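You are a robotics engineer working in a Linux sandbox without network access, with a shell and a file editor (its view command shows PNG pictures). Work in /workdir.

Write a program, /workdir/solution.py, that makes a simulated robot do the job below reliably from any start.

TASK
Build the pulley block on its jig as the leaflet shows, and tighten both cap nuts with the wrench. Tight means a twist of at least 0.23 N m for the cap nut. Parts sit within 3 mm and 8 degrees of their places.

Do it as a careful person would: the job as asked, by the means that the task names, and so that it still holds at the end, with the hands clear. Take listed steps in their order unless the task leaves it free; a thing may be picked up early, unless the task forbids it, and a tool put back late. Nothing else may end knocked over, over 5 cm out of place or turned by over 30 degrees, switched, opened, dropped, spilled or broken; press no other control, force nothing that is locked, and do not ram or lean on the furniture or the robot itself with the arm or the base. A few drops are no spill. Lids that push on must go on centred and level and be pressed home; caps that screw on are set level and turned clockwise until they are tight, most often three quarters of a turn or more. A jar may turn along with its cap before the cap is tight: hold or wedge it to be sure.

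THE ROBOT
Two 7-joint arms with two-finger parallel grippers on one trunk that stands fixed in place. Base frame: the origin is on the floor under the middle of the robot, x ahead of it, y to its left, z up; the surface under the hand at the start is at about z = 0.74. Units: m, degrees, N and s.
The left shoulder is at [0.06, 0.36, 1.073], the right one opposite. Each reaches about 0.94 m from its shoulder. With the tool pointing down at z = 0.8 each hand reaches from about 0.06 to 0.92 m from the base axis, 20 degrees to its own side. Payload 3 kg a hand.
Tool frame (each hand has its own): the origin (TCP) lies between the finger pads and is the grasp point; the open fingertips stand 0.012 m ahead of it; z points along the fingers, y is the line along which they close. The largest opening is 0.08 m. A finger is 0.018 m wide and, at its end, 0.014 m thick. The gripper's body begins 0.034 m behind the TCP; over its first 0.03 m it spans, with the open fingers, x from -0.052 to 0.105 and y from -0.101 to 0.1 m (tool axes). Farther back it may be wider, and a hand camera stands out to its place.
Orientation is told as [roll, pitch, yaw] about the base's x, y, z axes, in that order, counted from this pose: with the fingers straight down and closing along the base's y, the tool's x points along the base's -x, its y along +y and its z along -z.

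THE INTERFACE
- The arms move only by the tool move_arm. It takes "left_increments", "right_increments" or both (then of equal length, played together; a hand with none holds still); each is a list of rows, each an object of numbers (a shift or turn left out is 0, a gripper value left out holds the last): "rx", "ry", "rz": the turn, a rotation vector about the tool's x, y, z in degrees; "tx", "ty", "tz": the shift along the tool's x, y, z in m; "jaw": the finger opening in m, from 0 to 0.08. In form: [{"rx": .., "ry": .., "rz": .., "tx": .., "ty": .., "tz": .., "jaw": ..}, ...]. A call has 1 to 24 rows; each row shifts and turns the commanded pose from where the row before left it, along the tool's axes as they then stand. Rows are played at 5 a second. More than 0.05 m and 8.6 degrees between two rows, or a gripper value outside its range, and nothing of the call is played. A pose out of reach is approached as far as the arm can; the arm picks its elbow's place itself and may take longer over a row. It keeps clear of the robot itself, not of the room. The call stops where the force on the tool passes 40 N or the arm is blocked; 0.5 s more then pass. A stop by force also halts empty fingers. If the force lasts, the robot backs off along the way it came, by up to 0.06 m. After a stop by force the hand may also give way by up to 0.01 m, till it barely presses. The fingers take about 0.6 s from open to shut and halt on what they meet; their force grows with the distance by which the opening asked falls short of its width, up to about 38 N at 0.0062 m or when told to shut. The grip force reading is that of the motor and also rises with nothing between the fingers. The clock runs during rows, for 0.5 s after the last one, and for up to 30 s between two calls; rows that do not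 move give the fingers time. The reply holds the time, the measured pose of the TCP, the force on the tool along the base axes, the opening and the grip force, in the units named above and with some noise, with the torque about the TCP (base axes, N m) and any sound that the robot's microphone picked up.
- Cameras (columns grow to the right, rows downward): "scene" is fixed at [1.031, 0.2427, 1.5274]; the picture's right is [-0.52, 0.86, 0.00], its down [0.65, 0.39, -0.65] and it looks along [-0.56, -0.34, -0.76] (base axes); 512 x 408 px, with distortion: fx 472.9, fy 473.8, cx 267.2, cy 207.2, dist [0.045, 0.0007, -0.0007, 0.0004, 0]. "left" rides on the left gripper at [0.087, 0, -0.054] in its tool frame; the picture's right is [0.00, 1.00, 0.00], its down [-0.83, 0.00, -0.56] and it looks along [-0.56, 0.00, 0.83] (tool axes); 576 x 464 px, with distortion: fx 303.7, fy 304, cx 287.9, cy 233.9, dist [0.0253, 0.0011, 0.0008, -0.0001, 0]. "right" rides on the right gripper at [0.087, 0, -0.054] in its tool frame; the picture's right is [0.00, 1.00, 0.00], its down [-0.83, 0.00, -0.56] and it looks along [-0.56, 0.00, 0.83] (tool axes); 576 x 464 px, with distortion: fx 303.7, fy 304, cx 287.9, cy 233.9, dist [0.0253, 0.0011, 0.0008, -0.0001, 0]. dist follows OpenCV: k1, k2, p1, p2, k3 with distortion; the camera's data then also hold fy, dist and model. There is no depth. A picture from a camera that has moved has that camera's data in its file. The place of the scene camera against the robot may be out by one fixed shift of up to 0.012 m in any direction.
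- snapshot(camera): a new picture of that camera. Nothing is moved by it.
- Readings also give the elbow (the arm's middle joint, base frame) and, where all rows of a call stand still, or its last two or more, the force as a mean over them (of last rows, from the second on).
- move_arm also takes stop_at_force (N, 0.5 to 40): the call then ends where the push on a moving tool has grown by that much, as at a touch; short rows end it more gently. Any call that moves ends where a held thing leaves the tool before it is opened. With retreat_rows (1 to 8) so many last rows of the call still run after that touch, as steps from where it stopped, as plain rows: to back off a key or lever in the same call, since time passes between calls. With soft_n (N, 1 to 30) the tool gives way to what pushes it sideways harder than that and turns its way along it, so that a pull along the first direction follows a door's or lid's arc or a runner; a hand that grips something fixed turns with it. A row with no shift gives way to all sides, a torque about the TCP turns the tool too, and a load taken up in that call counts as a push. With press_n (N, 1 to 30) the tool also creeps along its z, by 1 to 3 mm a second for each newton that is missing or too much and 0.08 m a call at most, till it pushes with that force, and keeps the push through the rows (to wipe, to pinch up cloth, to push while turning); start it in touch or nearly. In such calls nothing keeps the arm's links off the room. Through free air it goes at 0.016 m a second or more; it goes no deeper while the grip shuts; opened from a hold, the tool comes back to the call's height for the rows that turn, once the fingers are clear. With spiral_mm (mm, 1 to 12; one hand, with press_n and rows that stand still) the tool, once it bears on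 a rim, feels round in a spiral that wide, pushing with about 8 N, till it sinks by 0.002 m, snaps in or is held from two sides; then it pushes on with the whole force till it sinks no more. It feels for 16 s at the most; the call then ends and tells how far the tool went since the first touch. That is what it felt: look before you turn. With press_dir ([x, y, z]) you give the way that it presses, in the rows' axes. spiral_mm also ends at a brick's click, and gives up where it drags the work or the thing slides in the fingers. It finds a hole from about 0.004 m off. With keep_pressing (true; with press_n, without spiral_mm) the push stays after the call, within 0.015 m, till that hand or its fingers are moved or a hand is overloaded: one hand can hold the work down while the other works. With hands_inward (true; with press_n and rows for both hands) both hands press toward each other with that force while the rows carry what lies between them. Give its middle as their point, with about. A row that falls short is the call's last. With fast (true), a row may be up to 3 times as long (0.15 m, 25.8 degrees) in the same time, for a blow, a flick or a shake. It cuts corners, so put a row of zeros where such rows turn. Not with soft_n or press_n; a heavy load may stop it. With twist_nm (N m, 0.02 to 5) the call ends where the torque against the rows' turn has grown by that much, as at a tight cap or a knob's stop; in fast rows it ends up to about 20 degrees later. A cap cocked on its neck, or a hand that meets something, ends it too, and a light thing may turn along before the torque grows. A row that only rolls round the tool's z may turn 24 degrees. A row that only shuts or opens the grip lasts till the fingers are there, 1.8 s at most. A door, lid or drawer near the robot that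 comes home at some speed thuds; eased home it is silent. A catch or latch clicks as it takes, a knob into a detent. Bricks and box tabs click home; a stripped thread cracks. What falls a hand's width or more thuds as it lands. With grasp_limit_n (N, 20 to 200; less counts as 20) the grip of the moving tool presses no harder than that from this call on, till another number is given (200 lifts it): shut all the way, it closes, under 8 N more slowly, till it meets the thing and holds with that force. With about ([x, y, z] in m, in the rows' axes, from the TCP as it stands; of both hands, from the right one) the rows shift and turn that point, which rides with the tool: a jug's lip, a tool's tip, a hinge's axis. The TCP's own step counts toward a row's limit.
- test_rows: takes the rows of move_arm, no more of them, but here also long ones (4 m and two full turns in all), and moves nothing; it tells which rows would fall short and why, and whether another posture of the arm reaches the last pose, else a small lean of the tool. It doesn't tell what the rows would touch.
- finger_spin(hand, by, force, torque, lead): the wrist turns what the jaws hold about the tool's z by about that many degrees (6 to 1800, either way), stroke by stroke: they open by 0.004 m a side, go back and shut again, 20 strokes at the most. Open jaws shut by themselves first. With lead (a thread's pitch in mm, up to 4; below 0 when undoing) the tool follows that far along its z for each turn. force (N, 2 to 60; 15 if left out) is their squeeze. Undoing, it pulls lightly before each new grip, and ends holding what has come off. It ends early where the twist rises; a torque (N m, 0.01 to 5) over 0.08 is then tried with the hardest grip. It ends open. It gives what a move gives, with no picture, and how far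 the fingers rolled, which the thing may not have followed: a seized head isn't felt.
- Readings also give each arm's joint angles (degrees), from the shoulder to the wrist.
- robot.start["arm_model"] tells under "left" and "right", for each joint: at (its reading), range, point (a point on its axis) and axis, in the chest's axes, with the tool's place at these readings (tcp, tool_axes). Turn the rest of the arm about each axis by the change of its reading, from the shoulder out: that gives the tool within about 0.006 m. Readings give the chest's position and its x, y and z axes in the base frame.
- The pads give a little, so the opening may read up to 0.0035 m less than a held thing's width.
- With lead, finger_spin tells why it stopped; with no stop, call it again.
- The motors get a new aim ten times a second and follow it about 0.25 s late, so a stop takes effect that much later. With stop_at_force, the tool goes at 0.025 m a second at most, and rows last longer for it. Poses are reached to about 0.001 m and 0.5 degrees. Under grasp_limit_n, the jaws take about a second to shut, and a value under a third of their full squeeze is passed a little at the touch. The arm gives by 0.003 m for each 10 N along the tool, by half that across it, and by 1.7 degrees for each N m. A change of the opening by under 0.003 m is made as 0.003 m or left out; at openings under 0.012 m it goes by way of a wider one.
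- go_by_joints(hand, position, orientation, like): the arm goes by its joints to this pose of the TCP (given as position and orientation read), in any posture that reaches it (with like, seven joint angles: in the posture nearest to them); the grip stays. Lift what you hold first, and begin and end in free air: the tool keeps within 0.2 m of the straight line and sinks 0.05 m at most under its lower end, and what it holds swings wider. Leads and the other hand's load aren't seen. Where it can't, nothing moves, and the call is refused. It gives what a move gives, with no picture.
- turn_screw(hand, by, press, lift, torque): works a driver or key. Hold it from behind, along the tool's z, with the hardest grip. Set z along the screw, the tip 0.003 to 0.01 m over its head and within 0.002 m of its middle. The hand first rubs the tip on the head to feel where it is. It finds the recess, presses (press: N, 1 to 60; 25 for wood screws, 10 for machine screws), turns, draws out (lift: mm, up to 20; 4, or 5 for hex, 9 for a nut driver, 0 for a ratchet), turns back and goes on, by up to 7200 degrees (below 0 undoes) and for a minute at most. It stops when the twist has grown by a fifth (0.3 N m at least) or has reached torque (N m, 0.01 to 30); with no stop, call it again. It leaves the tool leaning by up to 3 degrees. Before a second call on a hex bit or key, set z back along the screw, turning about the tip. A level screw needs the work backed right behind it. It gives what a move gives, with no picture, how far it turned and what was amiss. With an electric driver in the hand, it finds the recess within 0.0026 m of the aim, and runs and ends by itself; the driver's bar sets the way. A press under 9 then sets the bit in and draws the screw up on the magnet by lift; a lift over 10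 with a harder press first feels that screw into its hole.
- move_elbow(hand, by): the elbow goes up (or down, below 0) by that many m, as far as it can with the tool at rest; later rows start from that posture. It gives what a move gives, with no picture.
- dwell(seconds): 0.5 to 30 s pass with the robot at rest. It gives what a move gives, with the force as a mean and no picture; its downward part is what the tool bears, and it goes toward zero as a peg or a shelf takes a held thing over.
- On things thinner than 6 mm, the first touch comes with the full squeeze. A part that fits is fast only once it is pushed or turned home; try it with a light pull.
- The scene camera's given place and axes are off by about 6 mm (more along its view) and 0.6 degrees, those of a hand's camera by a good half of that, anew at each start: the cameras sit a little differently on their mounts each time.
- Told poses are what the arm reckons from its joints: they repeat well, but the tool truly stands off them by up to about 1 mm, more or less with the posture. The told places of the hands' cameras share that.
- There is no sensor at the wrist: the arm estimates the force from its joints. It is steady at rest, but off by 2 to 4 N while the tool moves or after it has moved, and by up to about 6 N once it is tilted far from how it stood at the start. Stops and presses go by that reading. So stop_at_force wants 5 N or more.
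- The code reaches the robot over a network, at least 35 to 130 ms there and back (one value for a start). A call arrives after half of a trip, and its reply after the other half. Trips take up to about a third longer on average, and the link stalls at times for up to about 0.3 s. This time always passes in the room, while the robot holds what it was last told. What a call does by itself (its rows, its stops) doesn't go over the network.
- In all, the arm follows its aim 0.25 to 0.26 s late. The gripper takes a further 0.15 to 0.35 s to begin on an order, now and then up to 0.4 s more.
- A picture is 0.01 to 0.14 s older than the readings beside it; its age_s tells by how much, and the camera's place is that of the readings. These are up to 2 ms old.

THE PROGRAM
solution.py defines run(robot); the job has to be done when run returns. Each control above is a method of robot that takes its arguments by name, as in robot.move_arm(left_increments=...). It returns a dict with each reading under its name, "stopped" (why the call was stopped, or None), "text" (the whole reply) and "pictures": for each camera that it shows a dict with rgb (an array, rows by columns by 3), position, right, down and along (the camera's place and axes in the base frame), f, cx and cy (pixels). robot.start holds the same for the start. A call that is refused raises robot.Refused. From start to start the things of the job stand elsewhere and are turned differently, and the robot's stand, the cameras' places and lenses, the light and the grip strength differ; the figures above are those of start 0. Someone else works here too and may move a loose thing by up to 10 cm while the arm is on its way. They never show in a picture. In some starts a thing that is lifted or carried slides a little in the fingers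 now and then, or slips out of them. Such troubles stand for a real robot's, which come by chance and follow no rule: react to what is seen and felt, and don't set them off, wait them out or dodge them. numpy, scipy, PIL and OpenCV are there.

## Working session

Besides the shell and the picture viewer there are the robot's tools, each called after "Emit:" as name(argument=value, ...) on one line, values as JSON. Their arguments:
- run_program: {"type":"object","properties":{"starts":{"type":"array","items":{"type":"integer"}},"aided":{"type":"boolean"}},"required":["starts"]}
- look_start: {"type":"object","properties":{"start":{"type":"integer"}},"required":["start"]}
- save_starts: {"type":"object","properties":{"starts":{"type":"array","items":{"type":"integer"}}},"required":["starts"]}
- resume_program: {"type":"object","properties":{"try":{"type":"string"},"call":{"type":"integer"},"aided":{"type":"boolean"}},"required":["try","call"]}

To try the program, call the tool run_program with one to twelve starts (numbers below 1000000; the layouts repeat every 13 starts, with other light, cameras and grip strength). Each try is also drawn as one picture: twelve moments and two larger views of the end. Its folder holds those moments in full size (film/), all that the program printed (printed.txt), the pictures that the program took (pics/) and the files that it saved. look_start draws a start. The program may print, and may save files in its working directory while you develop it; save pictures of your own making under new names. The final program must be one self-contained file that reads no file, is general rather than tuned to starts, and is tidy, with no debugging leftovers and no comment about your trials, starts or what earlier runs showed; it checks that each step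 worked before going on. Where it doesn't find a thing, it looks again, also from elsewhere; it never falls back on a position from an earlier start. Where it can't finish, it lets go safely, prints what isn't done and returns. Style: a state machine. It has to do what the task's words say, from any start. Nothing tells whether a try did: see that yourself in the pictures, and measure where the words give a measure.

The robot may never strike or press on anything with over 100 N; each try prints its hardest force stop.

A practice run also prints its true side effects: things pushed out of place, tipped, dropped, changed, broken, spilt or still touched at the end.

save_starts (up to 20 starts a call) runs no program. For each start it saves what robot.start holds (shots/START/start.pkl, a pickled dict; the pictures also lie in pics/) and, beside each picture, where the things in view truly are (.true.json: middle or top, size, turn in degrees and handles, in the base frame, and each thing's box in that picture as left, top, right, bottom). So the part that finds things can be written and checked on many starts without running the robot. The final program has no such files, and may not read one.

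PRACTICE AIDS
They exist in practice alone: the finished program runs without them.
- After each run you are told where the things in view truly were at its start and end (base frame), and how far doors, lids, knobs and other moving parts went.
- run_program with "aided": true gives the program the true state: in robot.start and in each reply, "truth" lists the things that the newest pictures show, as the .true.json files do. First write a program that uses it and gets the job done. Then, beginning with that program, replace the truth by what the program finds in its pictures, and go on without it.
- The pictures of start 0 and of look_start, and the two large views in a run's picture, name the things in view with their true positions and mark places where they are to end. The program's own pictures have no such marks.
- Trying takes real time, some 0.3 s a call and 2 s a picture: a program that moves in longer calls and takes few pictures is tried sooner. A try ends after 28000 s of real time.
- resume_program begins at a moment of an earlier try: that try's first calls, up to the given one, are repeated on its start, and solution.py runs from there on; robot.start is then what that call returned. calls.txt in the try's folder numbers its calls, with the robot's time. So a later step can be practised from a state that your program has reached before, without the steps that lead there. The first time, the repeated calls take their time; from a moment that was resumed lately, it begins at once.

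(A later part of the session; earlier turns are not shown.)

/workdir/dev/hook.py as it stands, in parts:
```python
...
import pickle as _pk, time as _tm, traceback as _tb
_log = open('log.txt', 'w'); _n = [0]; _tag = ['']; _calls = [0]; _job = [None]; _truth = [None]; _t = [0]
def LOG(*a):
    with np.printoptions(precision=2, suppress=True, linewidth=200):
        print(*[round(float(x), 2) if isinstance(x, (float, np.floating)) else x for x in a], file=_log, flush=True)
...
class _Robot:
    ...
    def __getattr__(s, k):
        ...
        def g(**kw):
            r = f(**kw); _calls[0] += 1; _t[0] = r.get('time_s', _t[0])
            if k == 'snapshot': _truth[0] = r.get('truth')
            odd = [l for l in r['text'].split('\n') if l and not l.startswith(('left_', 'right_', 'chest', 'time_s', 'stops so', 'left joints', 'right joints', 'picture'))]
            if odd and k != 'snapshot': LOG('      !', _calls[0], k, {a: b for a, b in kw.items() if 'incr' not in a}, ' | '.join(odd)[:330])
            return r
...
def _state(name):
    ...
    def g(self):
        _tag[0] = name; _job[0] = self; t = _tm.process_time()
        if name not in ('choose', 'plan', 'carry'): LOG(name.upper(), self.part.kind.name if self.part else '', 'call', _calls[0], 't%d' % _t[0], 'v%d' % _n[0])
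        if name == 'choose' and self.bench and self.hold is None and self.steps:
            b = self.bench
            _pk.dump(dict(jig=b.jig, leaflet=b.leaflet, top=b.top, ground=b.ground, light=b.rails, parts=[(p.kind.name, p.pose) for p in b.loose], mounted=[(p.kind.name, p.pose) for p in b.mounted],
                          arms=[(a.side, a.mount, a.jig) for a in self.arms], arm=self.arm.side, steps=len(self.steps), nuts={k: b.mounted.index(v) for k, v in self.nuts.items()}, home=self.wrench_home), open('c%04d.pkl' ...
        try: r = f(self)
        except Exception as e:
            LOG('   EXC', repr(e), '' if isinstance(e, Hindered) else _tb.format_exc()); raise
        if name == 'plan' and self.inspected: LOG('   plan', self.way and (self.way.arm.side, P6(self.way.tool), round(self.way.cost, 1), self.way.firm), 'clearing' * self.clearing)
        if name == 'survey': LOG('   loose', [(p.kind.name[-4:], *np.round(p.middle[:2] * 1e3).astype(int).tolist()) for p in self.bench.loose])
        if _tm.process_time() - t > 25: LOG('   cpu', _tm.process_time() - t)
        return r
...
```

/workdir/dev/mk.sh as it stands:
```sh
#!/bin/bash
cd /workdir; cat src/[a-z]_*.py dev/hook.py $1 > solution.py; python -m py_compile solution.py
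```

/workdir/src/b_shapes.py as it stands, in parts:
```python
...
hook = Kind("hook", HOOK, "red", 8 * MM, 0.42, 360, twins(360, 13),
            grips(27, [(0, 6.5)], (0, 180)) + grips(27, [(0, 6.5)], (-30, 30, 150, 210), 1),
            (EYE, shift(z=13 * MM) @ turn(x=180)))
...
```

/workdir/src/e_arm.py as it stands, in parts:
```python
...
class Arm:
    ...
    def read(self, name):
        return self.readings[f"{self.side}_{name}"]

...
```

Emit:
run_program(starts=[0,2,3,4,5,6,7,8,9,10,11,12], aided=true)

```text
start 0: the simulator could not run this start; take another

start 2: the program ran to its end; ended at 1724 s after 555 calls; force stops 0; side effects: none; picture: runs/021_start2/film.png
truly, at the start (base frame, m): long axle sleeve middle [0.884, 0.157, 0.758], turned -106.0 degrees; nylon sheave middle [0.854, -0.052, 0.748], turned 88.0 degrees; short collar middle [0.802, 0.072, 0.746], turned 101.0 degrees; nylon sheave middle [0.697, 0.101, 0.748], turned -105.0 degrees; short collar middle [0.662, 0.18, 0.746], turned -130.0 degrees; divider disc middle [0.477, 0.042, 0.741], turned -172.0 degrees; cheek plate middle [0.34, 0.135, 0.752], turned 180.0 degrees; lifting hook middle [0.293, 0.019, 0.747], turned -105.0 degrees; cap nut middle [0.369, -0.024, 0.748], turned -24.0 degrees; cap nut middle [0.541, 0.17, 0.748], turned -88.0 degrees; leaflet middle [0.507, -0.271, 0.873], turned -174.0 degrees; wrench middle [0.385, -0.09, 0.755], turned -180.0 degrees; red dripper middle [0.92, 0.07, 0.754], turned 180.0 degrees
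truly, at the end (base frame, m): long axle sleeve middle [0.676, -0.03, 0.782], turned 122.0 degrees; nylon sheave middle [0.676, -0.03, 0.792], turned 88.0 degrees; short collar middle [0.604, -0.03, 0.77], turned -80.0 degrees; nylon sheave middle [0.676, -0.03, 0.772], turned 75.0 degrees; short collar middle [0.604, -0.03, 0.795], turned 47.0 degrees; divider disc middle [0.676, -0.03, 0.782], turned -15.0 degrees; cheek plate middle [0.64, -0.03, 0.803], turned 0.0 degrees; lifting hook middle [0.566, -0.027, 0.782], turned 179.0 degrees; cap nut middle [0.604, -0.03, 0.815], turned -102.0 degrees; cap nut middle [0.676, -0.03, 0.815], turned 78.0 degrees
The pulley block is built and both nuts are tight.

start 3: the program ran to its end; ended at 1747 s after 596 calls; force stops 1, the hardest at 58 N; side effects: none; picture: runs/021_start3/film.png
truly, at the start (base frame, m): long axle sleeve middle [0.722, 0.214, 0.758], turned 71.0 degrees; nylon sheave middle [0.592, 0.149, 0.748], turned -110.0 degrees; short collar middle [0.586, -0.047, 0.746], turned -149.0 degrees; nylon sheave middle [0.831, 0.2, 0.748], turned 38.0 degrees; short collar middle [0.566, 0.223, 0.746], turned -124.0 degrees; divider disc middle [0.416, 0.146, 0.748], turned 180.0 degrees; cheek plate middle [0.263, 0.148, 0.749], turned -179.0 degrees; lifting hook middle [0.429, 0.053, 0.747], turned 0.0 degrees; cap nut middle [0.753, 0.027, 0.748], turned 13.0 degrees; cap nut middle [0.848, -0.003, 0.748], turned 90.0 degrees; leaflet middle [0.429, -0.204, 0.873], turned -174.0 degrees; wrench middle [0.335, -0.04, 0.755], turned -180.0 degrees
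truly, at the end (base frame, m): nylon sheave middle [0.626, 0.02, 0.772], turned 73.0 degrees; short collar middle [0.554, 0.02, 0.77], turned 120.0 degrees; nylon sheave middle [0.626, 0.02, 0.792], turned 24.0 degrees; divider disc middle [0.626, 0.02, 0.782], turned -135.0 degrees; cheek plate middle [0.59, 0.02, 0.803], turned 0.0 degrees; lifting hook middle [0.516, 0.022, 0.782], turned -178.0 degrees; cap nut middle [0.626, 0.02, 0.815], turned -49.0 degrees; cap nut middle [0.848, -0.003, 0.748], turned 90.0 degrees; leaflet middle [0.428, -0.185, 0.873], turned -173.0 degrees; wrench middle [0.335, -0.04, 0.755], turned -180.0 degrees
a cap nut over the hook: stopped in row 20 (right hand): the arm was blocked (forearm on something outside); the commanded pose is now the measured one
a cap nut over the hook: the hand fell short of its goal
a cap nut over the hook: stopped in row 21 (right hand): the arm was blocked (forearm on something outside); the commanded pose is now the measured one
a cap nut over the hook: stopped in row 14 (right hand): the arm was blocked; the commanded pose is now the measured one
a cap nut over the hook: the hand fell short of its goal
a cap nut over the hook: stopped in row 22 (right hand): the arm was blocked (forearm on something outside); the commanded pose is now the measured one
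a cap nut over the hook: the hand fell short of its goal
a cap nut over the hook: stopped in row 22 (right hand): the arm was blocked (forearm on something outside); the commanded pose is now the measured one
While leaving off: stopped in row 15 (right hand): the force on the tool passed its limit at 58 N (the readings are from after the stop); the commanded pose is now the measured one
Not done: a cap nut over the hook
Not done: tightening the nut over the hook
Not done: tightening the nut over the sheaves
Not done: the wrench back in its place

start 4: the program did not end by itself; ended at 91 s after 41 calls; force stops 0; side effects: none; picture: runs/021_start4/film.png
truly, at the start (base frame, m): long axle sleeve middle [0.804, -0.213, 0.758], turned 37.0 degrees; nylon sheave middle [0.693, -0.075, 0.748], turned -41.0 degrees; short collar middle [0.641, -0.191, 0.746], turned -6.0 degrees; nylon sheave middle [0.579, -0.208, 0.748], turned 175.0 degrees; short collar middle [0.626, -0.115, 0.746], turned 174.0 degrees; divider disc middle [0.699, -0.297, 0.741], turned -68.0 degrees; cheek plate middle [0.615, -0.41, 0.752], turned -90.0 degrees; lifting hook middle [0.759, -0.423, 0.747], turned 107.0 degrees; cap nut middle [0.745, 0.162, 0.748], turned -106.0 degrees; cap nut middle [0.64, 0.147, 0.748], turned 94.0 degrees; blue dripper middle [0.6, 0.22, 0.754], turned -90.0 degrees; red dripper middle [0.68, 0.17, 0.754], turned -90.0 degrees; blanking cap middle [0.68, 0.29, 0.75], turned -90.0 degrees; yellow dripper middle [0.6, 0.34, 0.754], turned -90.0 degrees; wrench middle [0.84, -0.365, 0.755], turned -90.0 degrees; red dripper middle [0.68, 0.4, 0.754], turned -90.0 degrees
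truly, at the end (base frame, m): long axle sleeve middle [0.804, -0.213, 0.758], turned 37.0 degrees; nylon sheave middle [0.693, -0.075, 0.748], turned -41.0 degrees; short collar middle [0.641, -0.191, 0.746], turned -6.0 degrees; nylon sheave middle [0.579, -0.208, 0.748], turned 175.0 degrees; short collar middle [0.626, -0.115, 0.746], turned 174.0 degrees; divider disc middle [0.699, -0.297, 0.741], turned -68.0 degrees; cheek plate middle [0.615, -0.41, 0.752], turned -90.0 degrees; lifting hook middle [0.759, -0.423, 0.747], turned 107.0 degrees; cap nut middle [0.745, 0.162, 0.748], turned -106.0 degrees; cap nut middle [0.64, 0.147, 0.748], turned 94.0 degrees; wrench middle [0.84, -0.365, 0.755], turned -90.0 degrees

start 5: the simulator could not run this start; take another

start 6: the program did not end by itself; ended at 31 s after 14 calls; force stops 0; side effects: none; picture: runs/021_start6/film.png
truly, at the start (base frame, m): long axle sleeve middle [0.729, -0.012, 0.758], turned -113.0 degrees; nylon sheave middle [0.806, 0.119, 0.748], turned 31.0 degrees; short collar middle [0.711, 0.082, 0.746], turned 77.0 degrees; nylon sheave middle [0.529, 0.218, 0.748], turned -79.0 degrees; short collar middle [0.487, -0.035, 0.746], turned -31.0 degrees; divider disc middle [0.446, 0.22, 0.748], turned -175.0 degrees; cheek plate middle [0.289, 0.182, 0.752], turned -178.0 degrees; lifting hook middle [0.288, 0.059, 0.747], turned -29.0 degrees; cap nut middle [0.607, -0.039, 0.748], turned -71.0 degrees; cap nut middle [0.624, 0.136, 0.748], turned -13.0 degrees; leaflet middle [0.609, -0.184, 0.873], turned -177.0 degrees; wrench middle [0.335, -0.04, 0.755], turned -180.0 degrees
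truly, at the end (base frame, m): long axle sleeve middle [0.729, -0.012, 0.758], turned -113.0 degrees; nylon sheave middle [0.806, 0.119, 0.748], turned 31.0 degrees; short collar middle [0.711, 0.082, 0.746], turned 77.0 degrees; nylon sheave middle [0.529, 0.218, 0.748], turned -79.0 degrees; short collar middle [0.487, -0.035, 0.746], turned -31.0 degrees; divider disc middle [0.446, 0.22, 0.748], turned -175.0 degrees; cheek plate middle [0.289, 0.182, 0.752], turned -178.0 degrees; lifting hook middle [0.288, 0.059, 0.747], turned -29.0 degrees; cap nut middle [0.607, -0.039, 0.748], turned -71.0 degrees; cap nut middle [0.624, 0.136, 0.748], turned -13.0 degrees; leaflet middle [0.609, -0.184, 0.873], turned -177.0 degrees; wrench middle [0.335, -0.04, 0.755], turned -180.0 degrees; red dripper middle [0.87, 0.12, 0.754], turned 180.0 degrees; blue dripper middle [0.92, 0.2, 0.754], turned 180.0 degrees; blanking cap middle [0.99, 0.12, 0.75], turned 180.0 degrees

start 7: the program ran to its end; ended at 1154 s after 396 calls; force stops 0; side effects: none; picture: runs/021_start7/film.png
truly, at the start (base frame, m): long axle sleeve middle [0.864, -0.035, 0.758], turned -52.0 degrees; nylon sheave middle [0.806, 0.106, 0.748], turned -110.0 degrees; short collar middle [0.686, -0.136, 0.746], turned 122.0 degrees; nylon sheave middle [0.605, 0.116, 0.748], turned 10.0 degrees; short collar middle [0.62, 0.052, 0.746], turned 162.0 degrees; divider disc middle [0.52, 0.121, 0.747], turned 175.0 degrees; cheek plate middle [0.34, 0.085, 0.752], turned 180.0 degrees; lifting hook middle [0.449, -0.004, 0.747], turned -179.0 degrees; cap nut middle [0.546, -0.027, 0.748], turned 118.0 degrees; cap nut middle [0.263, 0.146, 0.748], turned -155.0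 degrees; leaflet middle [0.491, -0.289, 0.873], turned -175.0 degrees; wrench middle [0.385, -0.14, 0.755], turned -180.0 degrees
truly, at the end (base frame, m): long axle sleeve middle [0.676, -0.08, 0.782], turned 172.0 degrees; nylon sheave middle [0.675, -0.079, 0.792], turned 70.0 degrees; short collar middle [0.686, -0.136, 0.746], turned 122.0 degrees; nylon sheave middle [0.676, -0.08, 0.772], turned -170.0 degrees; short collar middle [0.604, -0.08, 0.77], turned 75.0 degrees; divider disc middle [0.676, -0.08, 0.782], turned 161.0 degrees; cheek plate middle [0.34, 0.085, 0.752], turned 180.0 degrees; lifting hook middle [0.566, -0.077, 0.781], turned -180.0 degrees; cap nut middle [0.546, -0.027, 0.748], turned 118.0 degrees; cap nut middle [0.263, 0.146, 0.748], turned -155.0 degrees; leaflet middle [0.486, -0.326, 0.873], turned -169.0 degrees
Not done: the second collar on its stud
Not done: the cheek plate on both studs
Not done: a cap nut over the sheaves
Not done: a cap nut over the hook
Not done: tightening the nut over the hook
Not done: tightening the nut over the sheaves
Not done: the wrench back in its place

start 8: the program did not end by itself; ended at 60 s after 24 calls; force stops 0; side effects: none; picture: runs/021_start8/film.png
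truly, at the start (base frame, m): long axle sleeve middle [0.695, -0.076, 0.758], turned -53.0 degrees; nylon sheave middle [0.871, -0.13, 0.748], turned -174.0 degrees; short collar middle [0.559, -0.054, 0.746], turned 104.0 degrees; nylon sheave middle [0.708, -0.005, 0.748], turned -96.0 degrees; short collar middle [0.797, -0.033, 0.746], turned -149.0 degrees; divider disc middle [0.399, -0.078, 0.741], turned -178.0 degrees; cheek plate middle [0.34, 0.035, 0.752], turned 180.0 degrees; lifting hook middle [0.486, -0.086, 0.747], turned 91.0 degrees; cap nut middle [0.622, -0.064, 0.748], turned 51.0 degrees; cap nut middle [0.781, 0.034, 0.748], turned -81.0 degrees; leaflet middle [0.512, -0.333, 0.873], turned 178.0 degrees; wrench middle [0.385, -0.19, 0.755], turned -180.0 degrees
truly, at the end (base frame, m): long axle sleeve middle [0.695, -0.076, 0.758], turned -53.0 degrees; nylon sheave middle [0.871, -0.13, 0.748], turned -174.0 degrees; short collar middle [0.559, -0.054, 0.746], turned 104.0 degrees; nylon sheave middle [0.708, -0.005, 0.748], turned -96.0 degrees; short collar middle [0.797, -0.033, 0.746], turned -149.0 degrees; divider disc middle [0.399, -0.078, 0.741], turned -178.0 degrees; cheek plate middle [0.34, 0.035, 0.752], turned 180.0 degrees; lifting hook middle [0.486, -0.086, 0.747], turned 91.0 degrees; cap nut middle [0.622, -0.064, 0.748], turned 51.0 degrees; cap nut middle [0.781, 0.034, 0.748], turned -81.0 degrees; leaflet middle [0.512, -0.333, 0.873], turned 178.0 degrees; wrench middle [0.385, -0.19, 0.755], turned -180.0 degrees; red dripper middle [0.92, -0.03, 0.754], turned 180.0 degrees; blue dripper middle [0.97, 0.05, 0.754], turned 180.0 degrees; blanking cap middle [1.04, -0.03, 0.75], turned 180.0 degrees

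start 9: the simulator could not run this start; take another

start 10: the simulator could not run this start; take another

start 11: the simulator could not run this start; take another

start 12: the program ran to its end; ended at 1835 s after 600 calls; force stops 1, the hardest at 40 N; side effects: none; picture: runs/021_start12/film.png
truly, at the start (base frame, m): long axle sleeve middle [0.709, -0.033, 0.758], turned -6.0 degrees; nylon sheave middle [0.742, 0.046, 0.748], turned -168.0 degrees; short collar middle [0.835, 0.005, 0.746], turned 101.0 degrees; nylon sheave middle [0.527, 0.129, 0.748], turned 179.0 degrees; short collar middle [0.672, 0.123, 0.746], turned 87.0 degrees; divider disc middle [0.414, 0.185, 0.751], turned -179.0 degrees; cheek plate middle [0.289, 0.221, 0.749], turned 177.0 degrees; lifting hook middle [0.321, 0.072, 0.747], turned 110.0 degrees; cap nut middle [0.737, 0.182, 0.748], turned 69.0 degrees; cap nut middle [0.533, 0.221, 0.748], turned -102.0 degrees; leaflet middle [0.487, -0.208, 0.873], turned 179.0 degrees; red dripper middle [0.87, 0.12, 0.754], turned 180.0 degrees; blue dripper middle [0.92, 0.2, 0.754], turned 180.0 degrees; wrench middle [0.335, -0.04, 0.755], turned -180.0 degrees
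truly, at the end (base frame, m): nylon sheave middle [0.626, 0.02, 0.792], turned 12.0 degrees; nylon sheave middle [0.626, 0.019, 0.772], turned 89.0 degrees; divider disc middle [0.625, 0.02, 0.782], turned -44.0 degrees; cheek plate middle [0.59, 0.02, 0.803], turned 179.0 degrees; lifting hook middle [0.516, 0.023, 0.782], turned 180.0 degrees; cap nut middle [0.626, 0.02, 0.815], turned 54.0 degrees; cap nut middle [0.554, 0.02, 0.815], turned 68.0 degrees
the second sheave on the sleeve: the hand fell short of its goal
The pulley block is built and both nuts are tight.
```

```bash
cd /workdir; ls runs | tail -14; for s in 4 6 8; do echo == $s; tail -5 runs/021_start$s/log.txt | cut -c1-200; tail -3 runs/021_start$s/printed.txt | cut -c1-300; done; free -m; df -h /workdir /tmp | cat; dmesg 2>/dev/null | tail -5; cat /sys/fs/cgroup/memory.events /sys/fs/cgroup/memory.max /sys/fs/cgroup/memory.peak 2>/dev/null; du -sh runs
```

```text
019_start1
020_start1
021_start0
021_start10
021_start11
021_start12
021_start2
021_start3
021_start4
021_start5
021_start6
021_start7
021_start8
021_start9
== 4
PREPARE  call 0 t0 v0
   cal [-1.1   0.84  0.64  0.02  0.2   0.3 ] (780.0 -110.0 0.0 y-89.8 t0.0) 0.76
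   cal [ 0.59 -3.11 -1.71 -0.48  0.09 -0.27] (780.3 -109.9 0.0 y-90.0 t0.0) 0.83
SURVEY  call 25 t61 v9
== 6
PREPARE  call 0 t0 v0
== 8
PREPARE  call 0 t0 v0
   cal [ 3.78 -0.76 -2.64 -0.22  0.31 -0.14] (639.8 -129.9 0.0 y-179.8 t0.0) 0.78
               total        used        free      shared  buff/cache   available
Mem:            3984         270        3808          13          58        3714
Swap:              0           0           0
Filesystem      Size  Used Avail Use% Mounted on
/dev/vda        252G  3.1G   79G   4% /
/dev/vda        252G  3.1G   79G   4% /
1.6G	runs
```

```bash
cd /workdir && grep -v -E "hand v|stud v|feel short -?[01]\.|refine v|CHECK|MOUNT" runs/021_start3/log.txt | cut -c1-230 | head -130
```

```text
PREPARE  call 0 t0 v0
   cal [-0.75 -1.54 -3.13 -0.1   0.15 -0.59] (590.0 19.6 0.0 y180.0 t0.0) 0.82
   cal [-1.36  1.43 -3.43 -0.06 -0.12 -0.33] (590.0 18.3 0.0 y179.8 t0.0) 0.79
SURVEY  call 25 t57 v9
   loose [('late', 264, 147), ('ench', 334, -41), ('hook', 428, 52), ('eave', 831, 198), ('eave', 592, 148), ('disc', 416, 144), ('eeve', 722, 212), ('llar', 566, 222), ('llar', 585, -49), (' nut', 753, 25), (' nut', 868, 17)]
   cpu 45.6
INSPECT sleeve call 41 t86 v17
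   seen v19 [('(721.7 213.7 0.3 y0.0 t0.4)', 'true[0, 0, 0] y71.0 t0')]
   plan ('left', '(721.8 213.6 30.3 y120.0 t180.0)', np.float64(0.0), np.True_) 
PICK sleeve call 52 t115 v20
INSPECT sheave call 81 t184 v26
   seen v28 [('(591.6 149.3 0.2 y-0.0 t0.1)', 'true[0, 0, 0] y-110.0 t0')]
   plan ('left', '(591.6 149.3 16.2 y-165.0 t180.0)', np.float64(0.1), np.True_) 
PICK sheave call 89 t210 v29
INSPECT disc call 117 t279 v35
   seen v37 [('(416.3 146.0 6.0 y-0.0 t12.4)', 'true[0, 0, 1] y180.0 t13')]
   plan ('left', '(416.3 145.1 14.6 y90.0 t172.5)', np.float64(1.8), np.True_) 
PICK disc call 125 t301 v38
      ! 129 move_arm {'stop_at_force': 6.5} stopped in row 9 (left hand): the force on the tool changed by as much as was asked; the commanded pose now lies on the row's line, as far along as the tool got
INSPECT sheave call 147 t348 v44
   seen v46 [('(831.2 200.2 0.4 y-0.0 t0.1)', 'true[0, 0, -1] y38.0 t0')]
   plan ('left', '(831.2 200.2 16.4 y60.0 t180.0)', np.float64(0.4), np.True_) 
PICK sheave call 156 t373 v47
INSPECT collar call 181 t428 v53
   seen v55 [('(585.4 -47.6 0.1 y-0.0 t0.1)', 'true[1, 1, 0] y-149.0 t0')]
   plan ('left', '(585.4 -48.2 14.6 y90.0 t172.5)', np.float64(2.3), np.True_) 
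PICK collar call 189 t447 v56
      ! 216 move_arm {'stop_at_force': 6.5} stopped in row 2 (left hand): the force on the tool changed by as much as was asked; the commanded pose now lies on the row's line, as far along as the tool got
   feel short 48.01 (549.4 19.0 93.6 y-0.1 t176.0) [-0.6 -0.7  1.2]
      ! 217 move_arm {'press_n': 8, 'spiral_mm': 3, 'press_dir': [np.float64(-0.0697564737441253), np.float64(-0.006964254298752634), np.float64(0.997539740327596)]} the left tool went since the first touch: [0.0051, 0.0004, -0.04
INSPECT hook call 227 t534 v64
   seen v66 [('(390.8 55.6 0.0 y-0.5 t0.1)', 'true[1, 0, 1] y0.0 t0'), ('(390.9 55.6 13.0 y-4.5 t179.9)', 'true[1, -2, 1] y0.0 t0')]
   plan ('left', '(390.8 55.6 13.5 y179.5 t180.0)', np.float64(0.8), np.True_) 
PICK hook call 235 t557 v67
INSPECT collar call 263 t647 v73
   seen v75 [('(565.6 223.3 0.4 y-0.0 t0.1)', 'true[0, 0, 0] y-124.0 t0')]
   plan ('left', '(565.6 223.3 13.5 y-120.0 t180.0)', np.float64(0.6), np.True_) 
PICK collar call 271 t670 v76
INSPECT cheek plate call 299 t728 v82
      ! 302 move_elbow {'hand': 'left', 'by': 0.12366333590514111} left hand out of reach, approached as far as the arm can: row 1
   seen v84 [('(264.1 146.9 6.3 y1.3 t12.1)', 'true[-1, 2, 1] y-179.0 t13')]
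   cpu 37.73
   plan ('right', '(264.1 146.4 13.5 y-178.6 t180.0)', np.float64(3.0), np.True_) 
PICK cheek plate call 309 t786 v85
INSPECT cap nut call 337 t847 v91
   seen v93 [('(742.5 23.6 8.5 y102.6 t90.1)', 'true[0, 1, -1] y13.0 t90'), ('(752.0 23.5 0.1 y151.8 t0.0)', 'true[1, 4, -3] y13.0 t90')]
   plan ('right', '(752.3 25.7 13.5 y12.6 t180.0)', np.float64(2.0), np.True_) 
PICK cap nut call 344 t866 v94
      ! 351 move_arm {'stop_at_force': 6.5} the right forearm leant on something, up to 21 N
   feel short 2.89 (753.1 25.1 15.9 y12.6 t179.8) [ 2.2  0.  -0.3]
      ! 352 move_arm {} the right forearm leant on something, up to 21 N | stopped in row 1 (right hand): the arm was blocked (forearm on something outside); the commanded pose is now the measured one
STAGE cap nut call 354 t889 v96
INSPECT cap nut call 363 t912 v97
   seen v99 [('(605.5 111.1 8.5 y-149.9 t90.0)', 'true[0, 2, 0] y120.0 t90'), ('(599.0 116.8 0.0 y147.4 t0.1)', 'true[1, 5, -2] y120.0 t90')]
   plan ('right', '(598.9 122.4 16.5 y-59.9 t142.5)', np.float64(3.0), np.True_) 
PICK cap nut call 369 t926 v100
      ! 386 move_arm {'stop_at_force': 6.5} stopped in row 6 (right hand): the force on the tool changed by as much as was asked; the commanded pose now lies on the row's line, as far along as the tool got
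SPIN cap nut call 393 t979 v106
      ! 400 finger_spin {'hand': 'right', 'by': 1200, 'force': 15, 'torque': 0.07, 'lead': 1.5} fingers rolled: 890.0 | strokes: 6
      ! 401 finger_spin {'hand': 'right', 'by': 1200, 'force': 15, 'torque': 0.07, 'lead': 1.5} fingers rolled: 890.0 | strokes: 6
      ! 402 finger_spin {'hand': 'right', 'by': 1200, 'force': 15, 'torque': 0.07, 'lead': 1.5} fingers rolled: 346.0 | strokes: 6 | stopped: the twist at the wrist rose to the torque asked for
      ! 403 finger_spin {'hand': 'right', 'by': 1200, 'force': 15, 'torque': 0.07, 'lead': 1.5} fingers rolled: 0.0 | strokes: 2 | stopped: the twist at the wrist rose to the torque asked for
      ! 404 finger_spin {'hand': 'right', 'by': 1200, 'force': 15, 'torque': 0.07, 'lead': 1.5} fingers rolled: 0.0 | strokes: 2 | stopped: the twist at the wrist rose to the torque asked for
INSPECT cap nut call 409 t1207 v108
      ! 415 move_arm {} the right forearm leant on something, up to 42 N | hardest press of base, trunk or arm so far: 41 N | stopped in row 20 (right hand): the arm was blocked (forearm on something outside); the commanded pose i
   EXC Hindered('stopped in row 20 (right hand): the arm was blocked (forearm on something outside); the commanded pose is now the measured one') 
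RECOVER cap nut call 415 t1226 v110
      ! 416 move_arm {} hardest press of base, trunk or arm so far: 41 N
      ! 417 move_arm {} hardest press of base, trunk or arm so far: 41 N
SURVEY cap nut call 417 t1230 v110
      ! 418 move_arm {} hardest press of base, trunk or arm so far: 41 N
      ! 419 move_arm {} hardest press of base, trunk or arm so far: 41 N
      ! 421 move_arm {} hardest press of base, trunk or arm so far: 41 N
      ! 423 move_arm {} hardest press of base, trunk or arm so far: 41 N
      ! 425 move_arm {} hardest press of base, trunk or arm so far: 41 N
      ! 427 move_arm {} hardest press of base, trunk or arm so far: 41 N
      ! 428 move_arm {} hardest press of base, trunk or arm so far: 41 N
      ! 429 move_arm {} hardest press of base, trunk or arm so far: 41 N
      ! 430 move_arm {} hardest press of base, trunk or arm so far: 41 N
      ! 431 move_elbow {'hand': 'left', 'by': 0.04622867047166479} hardest press of base, trunk or arm so far: 41 N
      ! 433 move_arm {} hardest press of base, trunk or arm so far: 41 N
      ! 435 move_arm {} hardest press of base, trunk or arm so far: 41 N
      ! 437 move_arm {} hardest press of base, trunk or arm so far: 41 N
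      ! 438 move_arm {} hardest press of base, trunk or arm so far: 41 N
      ! 439 move_arm {} right hand out of reach, approached as far as the arm can: row 2 (row 2: the arm would meet the other arm; short by 0.009 m and 2.0 degrees) | hardest press of base, trunk or arm so far: 41 N
   EXC Hindered('the hand fell short of its goal') 
RECOVER cap nut call 439 t1285 v117
      ! 440 move_arm {} hardest press of base, trunk or arm so far: 41 N
      ! 441 move_arm {} hardest press of base, trunk or arm so far: 41 N
SURVEY cap nut call 441 t1289 v117
      ! 442 move_arm {} hardest press of base, trunk or arm so far: 41 N
      ! 443 move_arm {} hardest press of base, trunk or arm so far: 41 N
      ! 445 move_arm {} hardest press of base, trunk or arm so far: 41 N
      ! 447 move_arm {} hardest press of base, trunk or arm so far: 41 N
      ! 449 move_arm {} hardest press of base, trunk or arm so far: 41 N
      ! 451 move_arm {} hardest press of base, trunk or arm so far: 41 N
      ! 453 move_arm {} hardest press of base, trunk or arm so far: 41 N
      ! 455 move_arm {} hardest press of base, trunk or arm so far: 41 N
      ! 457 move_arm {} hardest press of base, trunk or arm so far: 41 N
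   loose [('ench', 334, -40), (' nut', 863, -22)]
INSPECT cap nut call 458 t1322 v125
      ! 459 move_arm {} hardest press of base, trunk or arm so far: 41 N
      ! 461 move_arm {} hardest press of base, trunk or arm so far: 41 N
      ! 463 move_arm {} the right forearm leant on something, up to 46 N | hardest press of base, trunk or arm so far: 45 N | stopped in row 21 (right hand): the arm was blocked (forearm on something outside); the commanded pose i
   EXC Hindered('stopped in row 21 (right hand): the arm was blocked (forearm on something outside); the commanded pose is now the measured one') 
RECOVER cap nut call 463 t1362 v127
      ! 464 move_arm {} hardest press of base, trunk or arm so far: 45 N
      ! 465 move_arm {} hardest press of base, trunk or arm so far: 45 N
SURVEY cap nut call 465 t1366 v127
      ! 466 move_arm {} hardest press of base, trunk or arm so far: 45 N
      ! 468 move_arm {} hardest press of base, trunk or arm so far: 45 N
      ! 470 move_arm {} hardest press of base, trunk or arm so far: 45 N
      ! 472 move_arm {} hardest press of base, trunk or arm so far: 45 N
      ! 474 move_arm {} hardest press of base, trunk or arm so far: 45 N
      ! 476 move_arm {} hardest press of base, trunk or arm so far: 45 N
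      ! 478 move_arm {} hardest press of base, trunk or arm so far: 45 N
      ! 480 move_arm {} hardest press of base, trunk or arm so far: 45 N
   loose [('ench', 334, -41), (' nut', 867, 17)]
INSPECT cap nut call 481 t1399 v135
      ! 482 move_arm {} hardest press of base, trunk or arm so far: 45 N
      ! 484 move_arm {} the right forearm leant on something, up to 21 N | hardest press of base, trunk or arm so far: 45 N | stopped in row 14 (right hand): the arm was blocked; the commanded pose is now the measured one
   EXC Hindered('stopped in row 14 (right hand): the arm was blocked; the commanded pose is now the measured one') 
RECOVER cap nut call 484 t1426 v136
      ! 485 move_arm {} the right forearm leant on something, up to 9 N | hardest press of base, trunk or arm so far: 45 N
      ! 486 move_arm {} the right forearm leant on something, up to 25 N | hardest press of base, trunk or arm so far: 45 N | stopped in row 2 (right hand): the arm was blocked; the commanded pose is now the measured one
SURVEY cap nut call 486 t1429 v136
      ! 487 move_arm {} the right forearm leant on something, up to 6 N | hardest press of base, trunk or arm so far: 45 N
      ! 488 move_arm {} hardest press of base, trunk or arm so far: 45 N
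      ! 490 move_arm {} hardest press of base, trunk or arm so far: 45 N
      ! 492 move_arm {} hardest press of base, trunk or arm so far: 45 N
```

```bash
cd /workdir; for s in 7 12; do echo == $s; grep -v -E "hand v|stud v|feel short -?[01]\.|refine v|CHECK|MOUNT|seen v|finger_spin|ring [0-9]|through" runs/021_start$s/log.txt | grep -v -E "move_arm \{\} hardest press of base, trunk or arm so far: [0-9]+ N$" | grep -v "the force on the tool changed by as much" | cut -c1-210 | head -75; done
```

```text
== 7
PREPARE  call 0 t0 v0
   cal [-1.59 -0.09  1.88 -0.24  0.15 -0.13] (639.1 -79.7 0.0 y179.9 t0.0) 0.77
   cal [ 1.72 -2.23 -5.89 -0.16  0.45  0.07] (639.9 -79.8 0.0 y179.9 t0.0) 0.79
SURVEY  call 25 t57 v9
   loose [('late', 340, 85), ('ench', 384, -139), ('hook', 451, -5), ('eave', 605, 116), ('eave', 807, 107), ('disc', 519, 121), ('eeve', 865, -34), ('llar', 620, 52), ('llar', 685, -136), (' nut', 546, -27), (
   cpu 43.83
INSPECT sleeve call 41 t86 v17
   plan ('right', '(862.1 -35.2 29.8 y15.0 t150.0)', np.float64(1.9), np.True_) 
PICK sleeve call 47 t103 v20
      ! 48 move_arm {} the right forearm leant on something, up to 11 N
      ! 54 move_arm {'stop_at_force': 6.5} the right forearm leant on something, up to 5 N
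INSPECT sheave call 74 t166 v26
   plan ('right', '(605.1 115.9 16.0 y15.0 t180.0)', np.float64(0.1), np.True_) 
PICK sheave call 81 t186 v29
INSPECT disc call 106 t245 v35
   plan ('right', '(519.5 121.6 14.6 y-134.9 t172.5)', np.float64(0.9), np.True_) 
PICK disc call 113 t265 v38
INSPECT sheave call 134 t312 v44
   plan ('left', '(805.4 106.2 16.0 y-150.0 t180.0)', np.float64(0.2), np.True_) 
PICK sheave call 144 t342 v47
INSPECT collar call 170 t403 v53
SURVEY collar call 180 t431 v56
   loose [('late', 340, 86), ('hook', 451, -4), ('llar', 620, 52), (' nut', 263, 146), (' nut', 546, -27)]
   cpu 31.59
INSPECT collar call 196 t470 v64
   plan ('right', '(619.6 51.8 13.5 y-120.0 t180.0)', np.float64(0.5), np.True_) 
PICK collar call 203 t518 v67
   feel short 45.23 (600.0 -77.7 91.7 y150.1 t179.3) [-0.9 -1.7 -0.7]
      ! 221 move_arm {'press_n': 8, 'spiral_mm': 3, 'press_dir': [np.float64(0.010471784116245794), np.float64(-0.00698087751102989), np.float64(0.9999208014070907)]} the right tool went since the first touch: 
INSPECT hook call 229 t581 v73
   plan ('right', '(487.8 -6.8 13.5 y179.7 t180.0)', np.float64(0.2), np.True_) 
PICK hook call 236 t600 v76
   cpu 38.52
   feel short 13.0 (604.0 -79.7 61.3 y-179.4 t179.1) [-0.5 -0.9 -3. ]
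      ! 255 move_arm {'press_n': 8, 'spiral_mm': 3, 'press_dir': [np.float64(-0.006981260297961552), np.float64(0.013961840090659256), np.float64(0.9998781570901201)]} the right tool went since the first touch:
SURVEY hook call 263 t699 v82
   loose [('late', 340, 85), ('ench', 384, -138), (' nut', 546, -27), (' nut', 263, 146)]
SURVEY hook call 280 t733 v90
   loose [('late', 340, 85), ('ench', 383, -139), (' nut', 546, -27), (' nut', 265, 145)]
SURVEY hook call 296 t791 v98
   loose [('late', 340, 85), (' nut', 263, 145), (' nut', 545, -27)]
SURVEY hook call 312 t845 v106
   loose [('late', 340, 85), ('ench', 384, -138), (' nut', 546, -27), (' nut', 263, 147)]
SURVEY hook call 329 t903 v114
   loose [('late', 340, 85), ('ench', 384, -139), (' nut', 546, -27), (' nut', 265, 145)]
SURVEY hook call 345 t959 v122
   loose [('late', 340, 85), (' nut', 545, -27), (' nut', 263, 147)]
SURVEY hook call 361 t1012 v130
   loose [('late', 340, 85), ('ench', 384, -138), (' nut', 546, -27), (' nut', 263, 146)]
SURVEY hook call 378 t1070 v138
   loose [('late', 340, 85), ('ench', 384, -139), (' nut', 546, -27), (' nut', 265, 144)]
FINISH hook call 394 t1124 v146
== 12
PREPARE  call 0 t0 v0
   cal [-2.57  0.53  0.54  0.06  0.18 -0.03] (590.0 19.8 0.0 y-179.8 t0.0) 0.75
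   cal [-3.03 -3.24  3.45 -0.14 -0.03  0.22] (590.0 20.0 0.0 y-180.0 t0.0) 0.8
SURVEY  call 25 t59 v9
   loose [('late', 288, 220), ('ench', 334, -39), ('hook', 322, 71), ('eave', 526, 129), ('eave', 742, 47), ('disc', 413, 185), ('eeve', 709, -33), ('llar', 672, 124), ('llar', 835, 6), (' nut', 533, 220), (' n
   cpu 42.23
INSPECT sleeve call 41 t88 v17
   plan ('right', '(708.8 -33.1 30.1 y-150.0 t180.0)', np.float64(0.0), np.True_) 
PICK sleeve call 47 t104 v20
INSPECT sheave call 72 t158 v26
   plan ('right', '(526.5 129.1 16.1 y-135.0 t180.0)', np.float64(0.2), np.True_) 
PICK sheave call 79 t177 v29
      ! 96 move_arm {'stop_at_force': 6.5} stopped in row 24 (right hand): the force on the tool passed its limit at 40 N (the readings are from after the stop); the commanded pose is now the measured one
INSPECT disc call 103 t235 v35
   plan ('right', '(413.5 185.4 16.1 y-0.0 t180.0)', np.float64(0.5), np.True_) 
PICK disc call 110 t254 v38
INSPECT sheave call 135 t309 v44
SURVEY sheave call 142 t330 v47
      ! 163 move_arm {} right hand out of reach, approached as far as the arm can: row 1 (row 1: the arm would meet the other arm; short by 0.016 m and 3.0 degrees)
   EXC Hindered('the hand fell short of its goal') 
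RECOVER sheave call 163 t388 v54
SURVEY sheave call 165 t392 v54
   loose [('late', 288, 221), ('ench', 334, -39), ('hook', 322, 71), ('eave', 777, 85), ('llar', 672, 123), ('llar', 835, 5), (' nut', 533, 221), (' nut', 737, 182)]
   cpu 35.5
INSPECT sheave call 181 t425 v62
   plan ('left', '(777.2 84.9 16.4 y-180.0 t180.0)', np.float64(0.1), np.True_) 
PICK sheave call 191 t483 v65
INSPECT collar call 220 t547 v71
   plan ('left', '(671.7 123.1 13.5 y-150.0 t180.0)', np.float64(1.0), np.True_) 
PICK collar call 228 t570 v74
   cpu 36.91
   feel short 46.43 (557.6 20.6 92.7 y30.4 t179.1) [-1.6  0.8 -2.3]
      ! 248 move_arm {'press_n': 8, 'spiral_mm': 3, 'press_dir': [np.float64(0.015707317311820675), np.float64(-0.0017451130490691207), np.float64(0.9998751095828476)]} the left tool went since the first touch:
INSPECT hook call 257 t669 v80
   plan ('left', '(332.5 35.3 13.5 y109.9 t180.0)', np.float64(0.8), np.True_) 
PICK hook call 264 t688 v83
   feel short 27.33 (553.7 19.8 76.0 y-179.7 t178.7) [ 1.8  0.8 -2.2]
      ! 283 move_arm {'press_n': 8, 'spiral_mm': 3, 'press_dir': [np.float64(-0.015707317311820675), np.float64(0.01570537953906415), np.float64(0.9997532801828657)]} the left tool went since the first touch: [
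INSPECT collar call 291 t754 v89
   plan ('left', '(833.6 5.6 16.0 y-180.0 t157.5)', np.float64(3.9), np.True_) 
PICK collar call 299 t775 v92
   feel short 19.38 (553.3 22.3 85.1 y104.9 t157.1) [ 1.2 -4.5 -2.3]
      ! 316 move_arm {'press_n': 8, 'spiral_mm': 3, 'press_dir': [np.float64(0.3891239501402063), np.float64(2.7755575615628914e-17), np.float64(0.9211854055657213)]} the left tool went since the first touch: [
INSPECT cheek plate call 325 t834 v98
      ! 328 move_elbow {'hand': 'left', 'by': 0.12627528880389427} left hand out of reach, approached as far as the arm can: row 1
   plan ('right', '(288.4 220.6 13.7 y-2.9 t180.0)', np.float64(2.8), np.True_) 
PICK cheek plate call 335 t860 v101
INSPECT cap nut call 361 t914 v107
   plan ('left', '(737.8 184.2 16.3 y-111.0 t135.0)', np.float64(4.1), np.True_) 
PICK cap nut call 371 t940 v110
SPIN cap nut call 396 t1000 v116
INSPECT cap nut call 413 t1219 v118
   plan ('left', '(532.5 217.7 16.3 y77.7 t135.0)', np.float64(3.9), np.True_) 
PICK cap nut call 420 t1238 v121
SPIN cap nut call 443 t1289 v127
INSPECT wrench call 460 t1508 v129
   plan ('left', '(336.1 -39.4 18.4 y0.2 t173.0)', np.float64(1.9), False) 
PICK wrench call 467 t1526 v132
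STAGE wrench call 473 t1543 v134
   feel short 8.29 (541.8 140.6 15.2 y29.8 t172.3) [ 1.1  1.6 -1.9]
INSPECT wrench call 482 t1563 v135
   plan ('left', '(558.9 150.4 15.4 y29.5 t165.0)', np.float64(1.9), np.True_) 
PICK wrench call 489 t1582 v138
FIT wrench call 499 t1605 v140
TIGHTEN wrench call 509 t1629 v143
   ring -0.03 (554.4 20.7 72.5 y154.6 t0.6) [ 0.7 -7.4 -2.4] [0.04 0.04 0.59] true[0, 0, 2] y68.0 t0
LIFT_OFF wrench call 521 t1649 v144
FIT wrench call 527 t1664 v147
TIGHTEN wrench call 535 t1688 v150
LIFT_OFF wrench call 551 t1713 v151
   ring inf (627.5 22.0 92.4 y-39.7 t0.8) [-0.2  1.6 -1.3] [-0.11 -0.11  0.26] true[0, 0, 2] y54.0 t0
STAGE wrench call 559 t1735 v155
INSPECT wrench call 569 t1757 v156
   plan ('left', '(557.8 151.1 15.8 y29.5 t173.0)', np.float64(2.2), np.False_) 
PICK wrench call 576 t1775 v159
```

View /workdir/runs/021_start3/film.png

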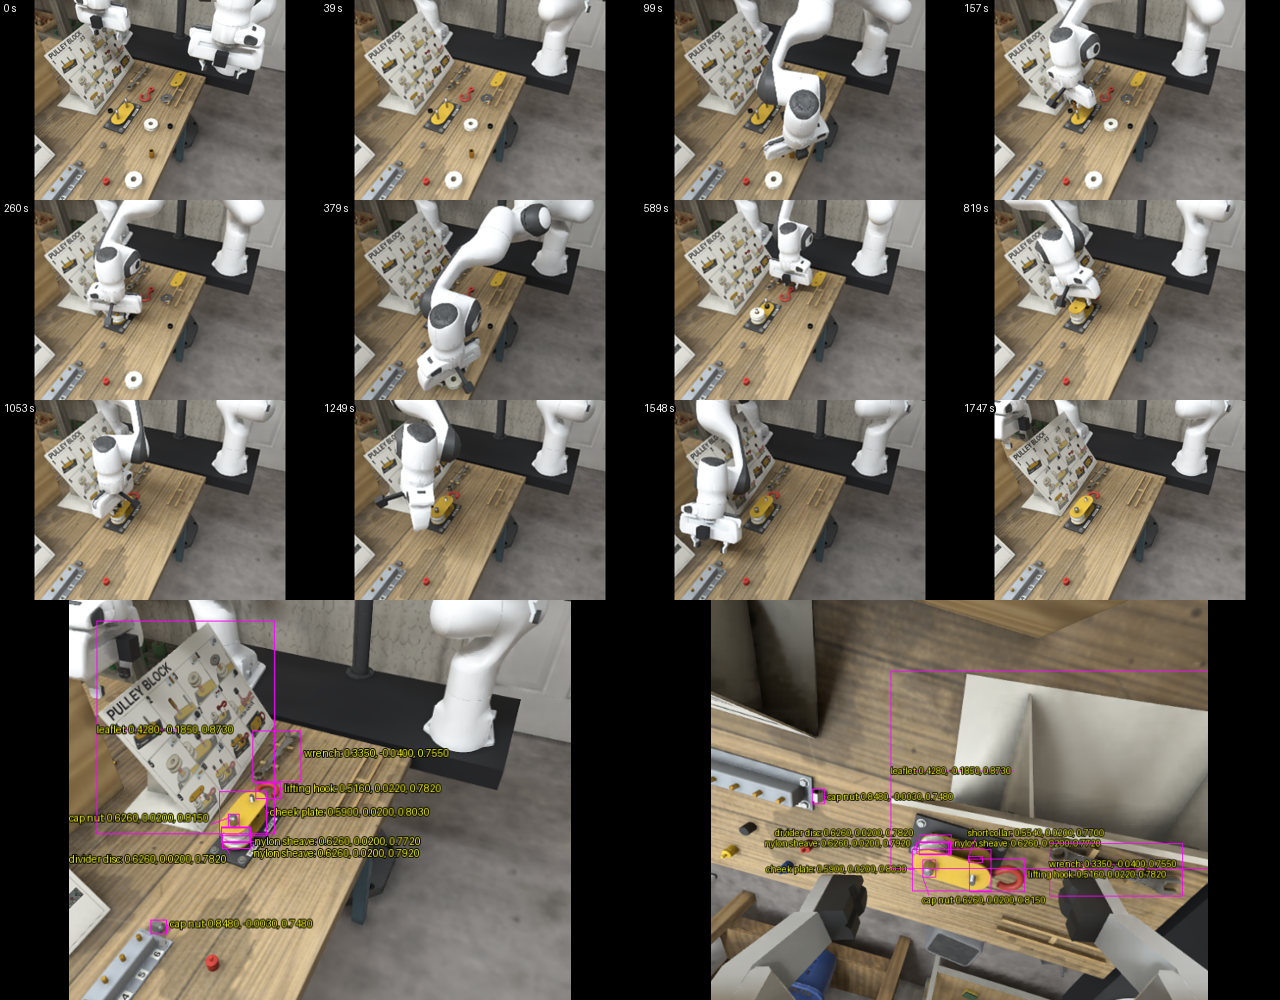

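```bash
cd /workdir && python - <<'E'
s=open('dev/hook.py').read()
s=s.replace('''            if k == 'snapshot': _truth[0] = r.get('truth')
''','''            if k == 'snapshot': _truth[0] = r.get('truth')
            else: print(_calls[0], k, *[r.get(h + x) for h in ('left', 'right') for x in ('_position', '_orientation', '_joint angles', '_elbow')], file=_jlog, flush=True)
''').replace("_log = open('log.txt', 'w');","_log = open('log.txt', 'w'); _jlog = open('joints.txt', 'w');")
s=s.replace("'time_s', 'stops so',","'time_s', 'hardest press', 'stops so',")
s=s.replace("if _tm.process_time() - t > 25: LOG('   cpu', _tm.process_time() - t)","if _tm.process_time() - t > 25: LOG('   cpu', _tm.process_time() - t, 'MB', __import__('resource').getrusage(0).ru_maxrss // 1024)")
open('dev/hook.py','w').write(s)
E
cat > dev/x1.py <<'E'
def run(robot):
    print(robot.start['text'])
    p = robot.snapshot(camera='scene')['pictures']['scene']; cv2.imwrite('scene.png', np.asarray(p['rgb'])[..., ::-1])
    p = robot.snapshot(camera='left')['pictures']['left']; cv2.imwrite('left.png', np.asarray(p['rgb'])[..., ::-1])
E
bash dev/mk.sh "dev/x1.py"; grep -n -B3 -A6 "feel short 4[5-8]" runs/021_start{3,7,12}/log.txt | grep -E "hand v|feel short|went since" | sed 's/press_dir.*the/ the/' | cut -c1-190
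```

```text
runs/021_start3/log.txt-72-   hand v60 [ 0.   -0.24  0.  ] mid [-0.28  0.13  0.02] sh 0.39 w 20.7 true[-5, 0, -3] y121.0 t4
runs/021_start3/log.txt:74:   feel short 48.01 (549.4 19.0 93.6 y-0.1 t176.0) [-0.6 -0.7  1.2]
runs/021_start3/log.txt-75-      ! 217 move_arm {'press_n': 8, 'spiral_mm': 3, ' the measured one
runs/021_start3/log.txt-76-   feel short 0.11 (554.8 19.5 45.7 y-0.1 t176.4) [ 0.1 -0.6 -0.6]
runs/021_start3/log.txt-77-   hand v61 [-0.    0.18  0.03] mid [-1.17  0.15  0.38] sh 0.43 w 20.7 true[-4, 1, -3] y120.0 t1
runs/021_start7/log.txt-74-   hand v69 [-0.07  0.08  0.03] mid [-0.49 -0.07  0.37] sh 0.54 w 20.6 true[-2, 1, 2] y72.0 t1
runs/021_start7/log.txt:76:   feel short 45.23 (600.0 -77.7 91.7 y150.1 t179.3) [-0.9 -1.7 -0.7]
runs/021_start7/log.txt-77-      ! 221 move_arm {'press_n': 8, 'spiral_mm': 3, ' the measured one
runs/021_start7/log.txt-78-   feel short 0.03 (603.0 -79.2 46.5 y150.0 t179.6) [ 0.   0.4 -0.6]
runs/021_start7/log.txt-79-   hand v70 [-0.14 -0.24  0.  ] mid [ 0.54  0.04 -0.52] sh 0.52 w 20.3 true[-2, 1, 2] y76.0 t4
runs/021_start12/log.txt-78-   hand v76 [0.03 0.03 0.01] mid [-0.22 -0.05  0.16] sh 0.43 w 21.0 true[3, 1, 3] y-93.0 t0
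runs/021_start12/log.txt:80:   feel short 46.43 (557.6 20.6 92.7 y30.4 t179.1) [-1.6  0.8 -2.3]
runs/021_start12/log.txt-81-      ! 248 move_arm {'press_n': 8, 'spiral_mm': 3, ' the measured one
runs/021_start12/log.txt-82-   feel short -0.37 (554.2 19.9 45.9 y30.8 t179.2) [ 0.4  1.  -2.3]
runs/021_start12/log.txt-83-   hand v77 [-0.02  0.1  -0.02] mid [ 0.33 -0.03 -0.34] sh 0.42 w 21.0 true[2, 2, 3] y-92.0 t2
```

Emit:
resume_program(try="021_start3", call=352)

```text
start 3: the program ran to its end; ended at 888 s after 2 calls; force stops 0; side effects: pb nut0 is still touched; picture: runs/022_start3/film.png
truly, at the start (base frame, m): long axle sleeve middle [0.722, 0.214, 0.758], turned 71.0 degrees; nylon sheave middle [0.592, 0.149, 0.748], turned -110.0 degrees; short collar middle [0.586, -0.047, 0.746], turned -149.0 degrees; nylon sheave middle [0.831, 0.2, 0.748], turned 38.0 degrees; short collar middle [0.566, 0.223, 0.746], turned -124.0 degrees; divider disc middle [0.416, 0.146, 0.748], turned 180.0 degrees; cheek plate middle [0.263, 0.148, 0.749], turned -179.0 degrees; lifting hook middle [0.429, 0.053, 0.747], turned 0.0 degrees; cap nut middle [0.753, 0.027, 0.748], turned 13.0 degrees; cap nut middle [0.848, -0.003, 0.748], turned 90.0 degrees; leaflet middle [0.429, -0.204, 0.873], turned -174.0 degrees; wrench middle [0.335, -0.04, 0.755], turned -180.0 degrees
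truly, at the end (base frame, m): nylon sheave middle [0.626, 0.02, 0.772], turned 73.0 degrees; short collar middle [0.554, 0.02, 0.77], turned 119.0 degrees; nylon sheave middle [0.626, 0.02, 0.792], turned 24.0 degrees; divider disc middle [0.626, 0.02, 0.782], turned -135.0 degrees; cheek plate middle [0.59, 0.019, 0.804], turned 0.0 degrees; lifting hook middle [0.516, 0.022, 0.78], turned -178.0 degrees; cap nut middle [0.753, 0.032, 0.762], turned 38.0 degrees; cap nut middle [0.848, -0.003, 0.748], turned 90.0 degrees; red dripper middle [0.87, 0.12, 0.754], turned 180.0 degrees; blue dripper middle [0.92, 0.2, 0.754], turned 180.0 degrees; yellow dripper middle [1.04, 0.2, 0.754], turned 180.0 degrees; red dripper middle [1.1, 0.12, 0.754], turned 180.0 degrees; leaflet middle [1.06, -0.204, 0.873], turned 180.0 degrees; leaflet middle [0.429, -0.205, 0.873], turned -174.0 degrees; wrench middle [0.335, -0.04, 0.755], turned -180.0 degrees
time_s: 888.2
left_position: [0.2681, 0.4988, 1.1501]
left_orientation: [0.1, -0.1, 0.1]
left_wrist_force: [0.5, 0.3, -2.6]
left_mean force: [0.31, 0.36, -2.76]
left_ft_torque: [-0.06, -0.06, 0.17]
left_width: 0.0798
left_grasp_force: 0.1
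left_joint angles: [-162.0, 72.5, 149.2, 151.2, -29.7, 97.4, 3.7]
left_elbow: [-0.193, 0.4869, 1.2359]
right_position: [0.7524, 0.0312, 0.7681]
right_orientation: [0.2, 0.0, -167.4]
right_wrist_force: [0.4, -1.4, -1.5]
right_mean force: [2.02, -0.03, -0.4]
right_ft_torque: [0.27, 0.27, 0.04]
right_width: 0.0184
right_grasp_force: 45.5
right_joint angles: [26.5, 76.0, 7.3, 40.4, -8.1, 64.1, -160.8]
right_elbow: [0.348, -0.2051, 1.07]
right joints allow a turn about the tool's z of: [290.0, -50.0]
the right forearm leant on something, up to 21 N
chest position: [0.0003, -0.0001, 1.0729]
chest axes: [[1.0, 0.0, 0.0], [0.0, 1.0, 0.0], [0.0, 0.0, 1.0]]
stops so far: 1
stopped in row 1 (right hand): the arm was blocked (forearm on something outside); the commanded pose is now the measured one
```

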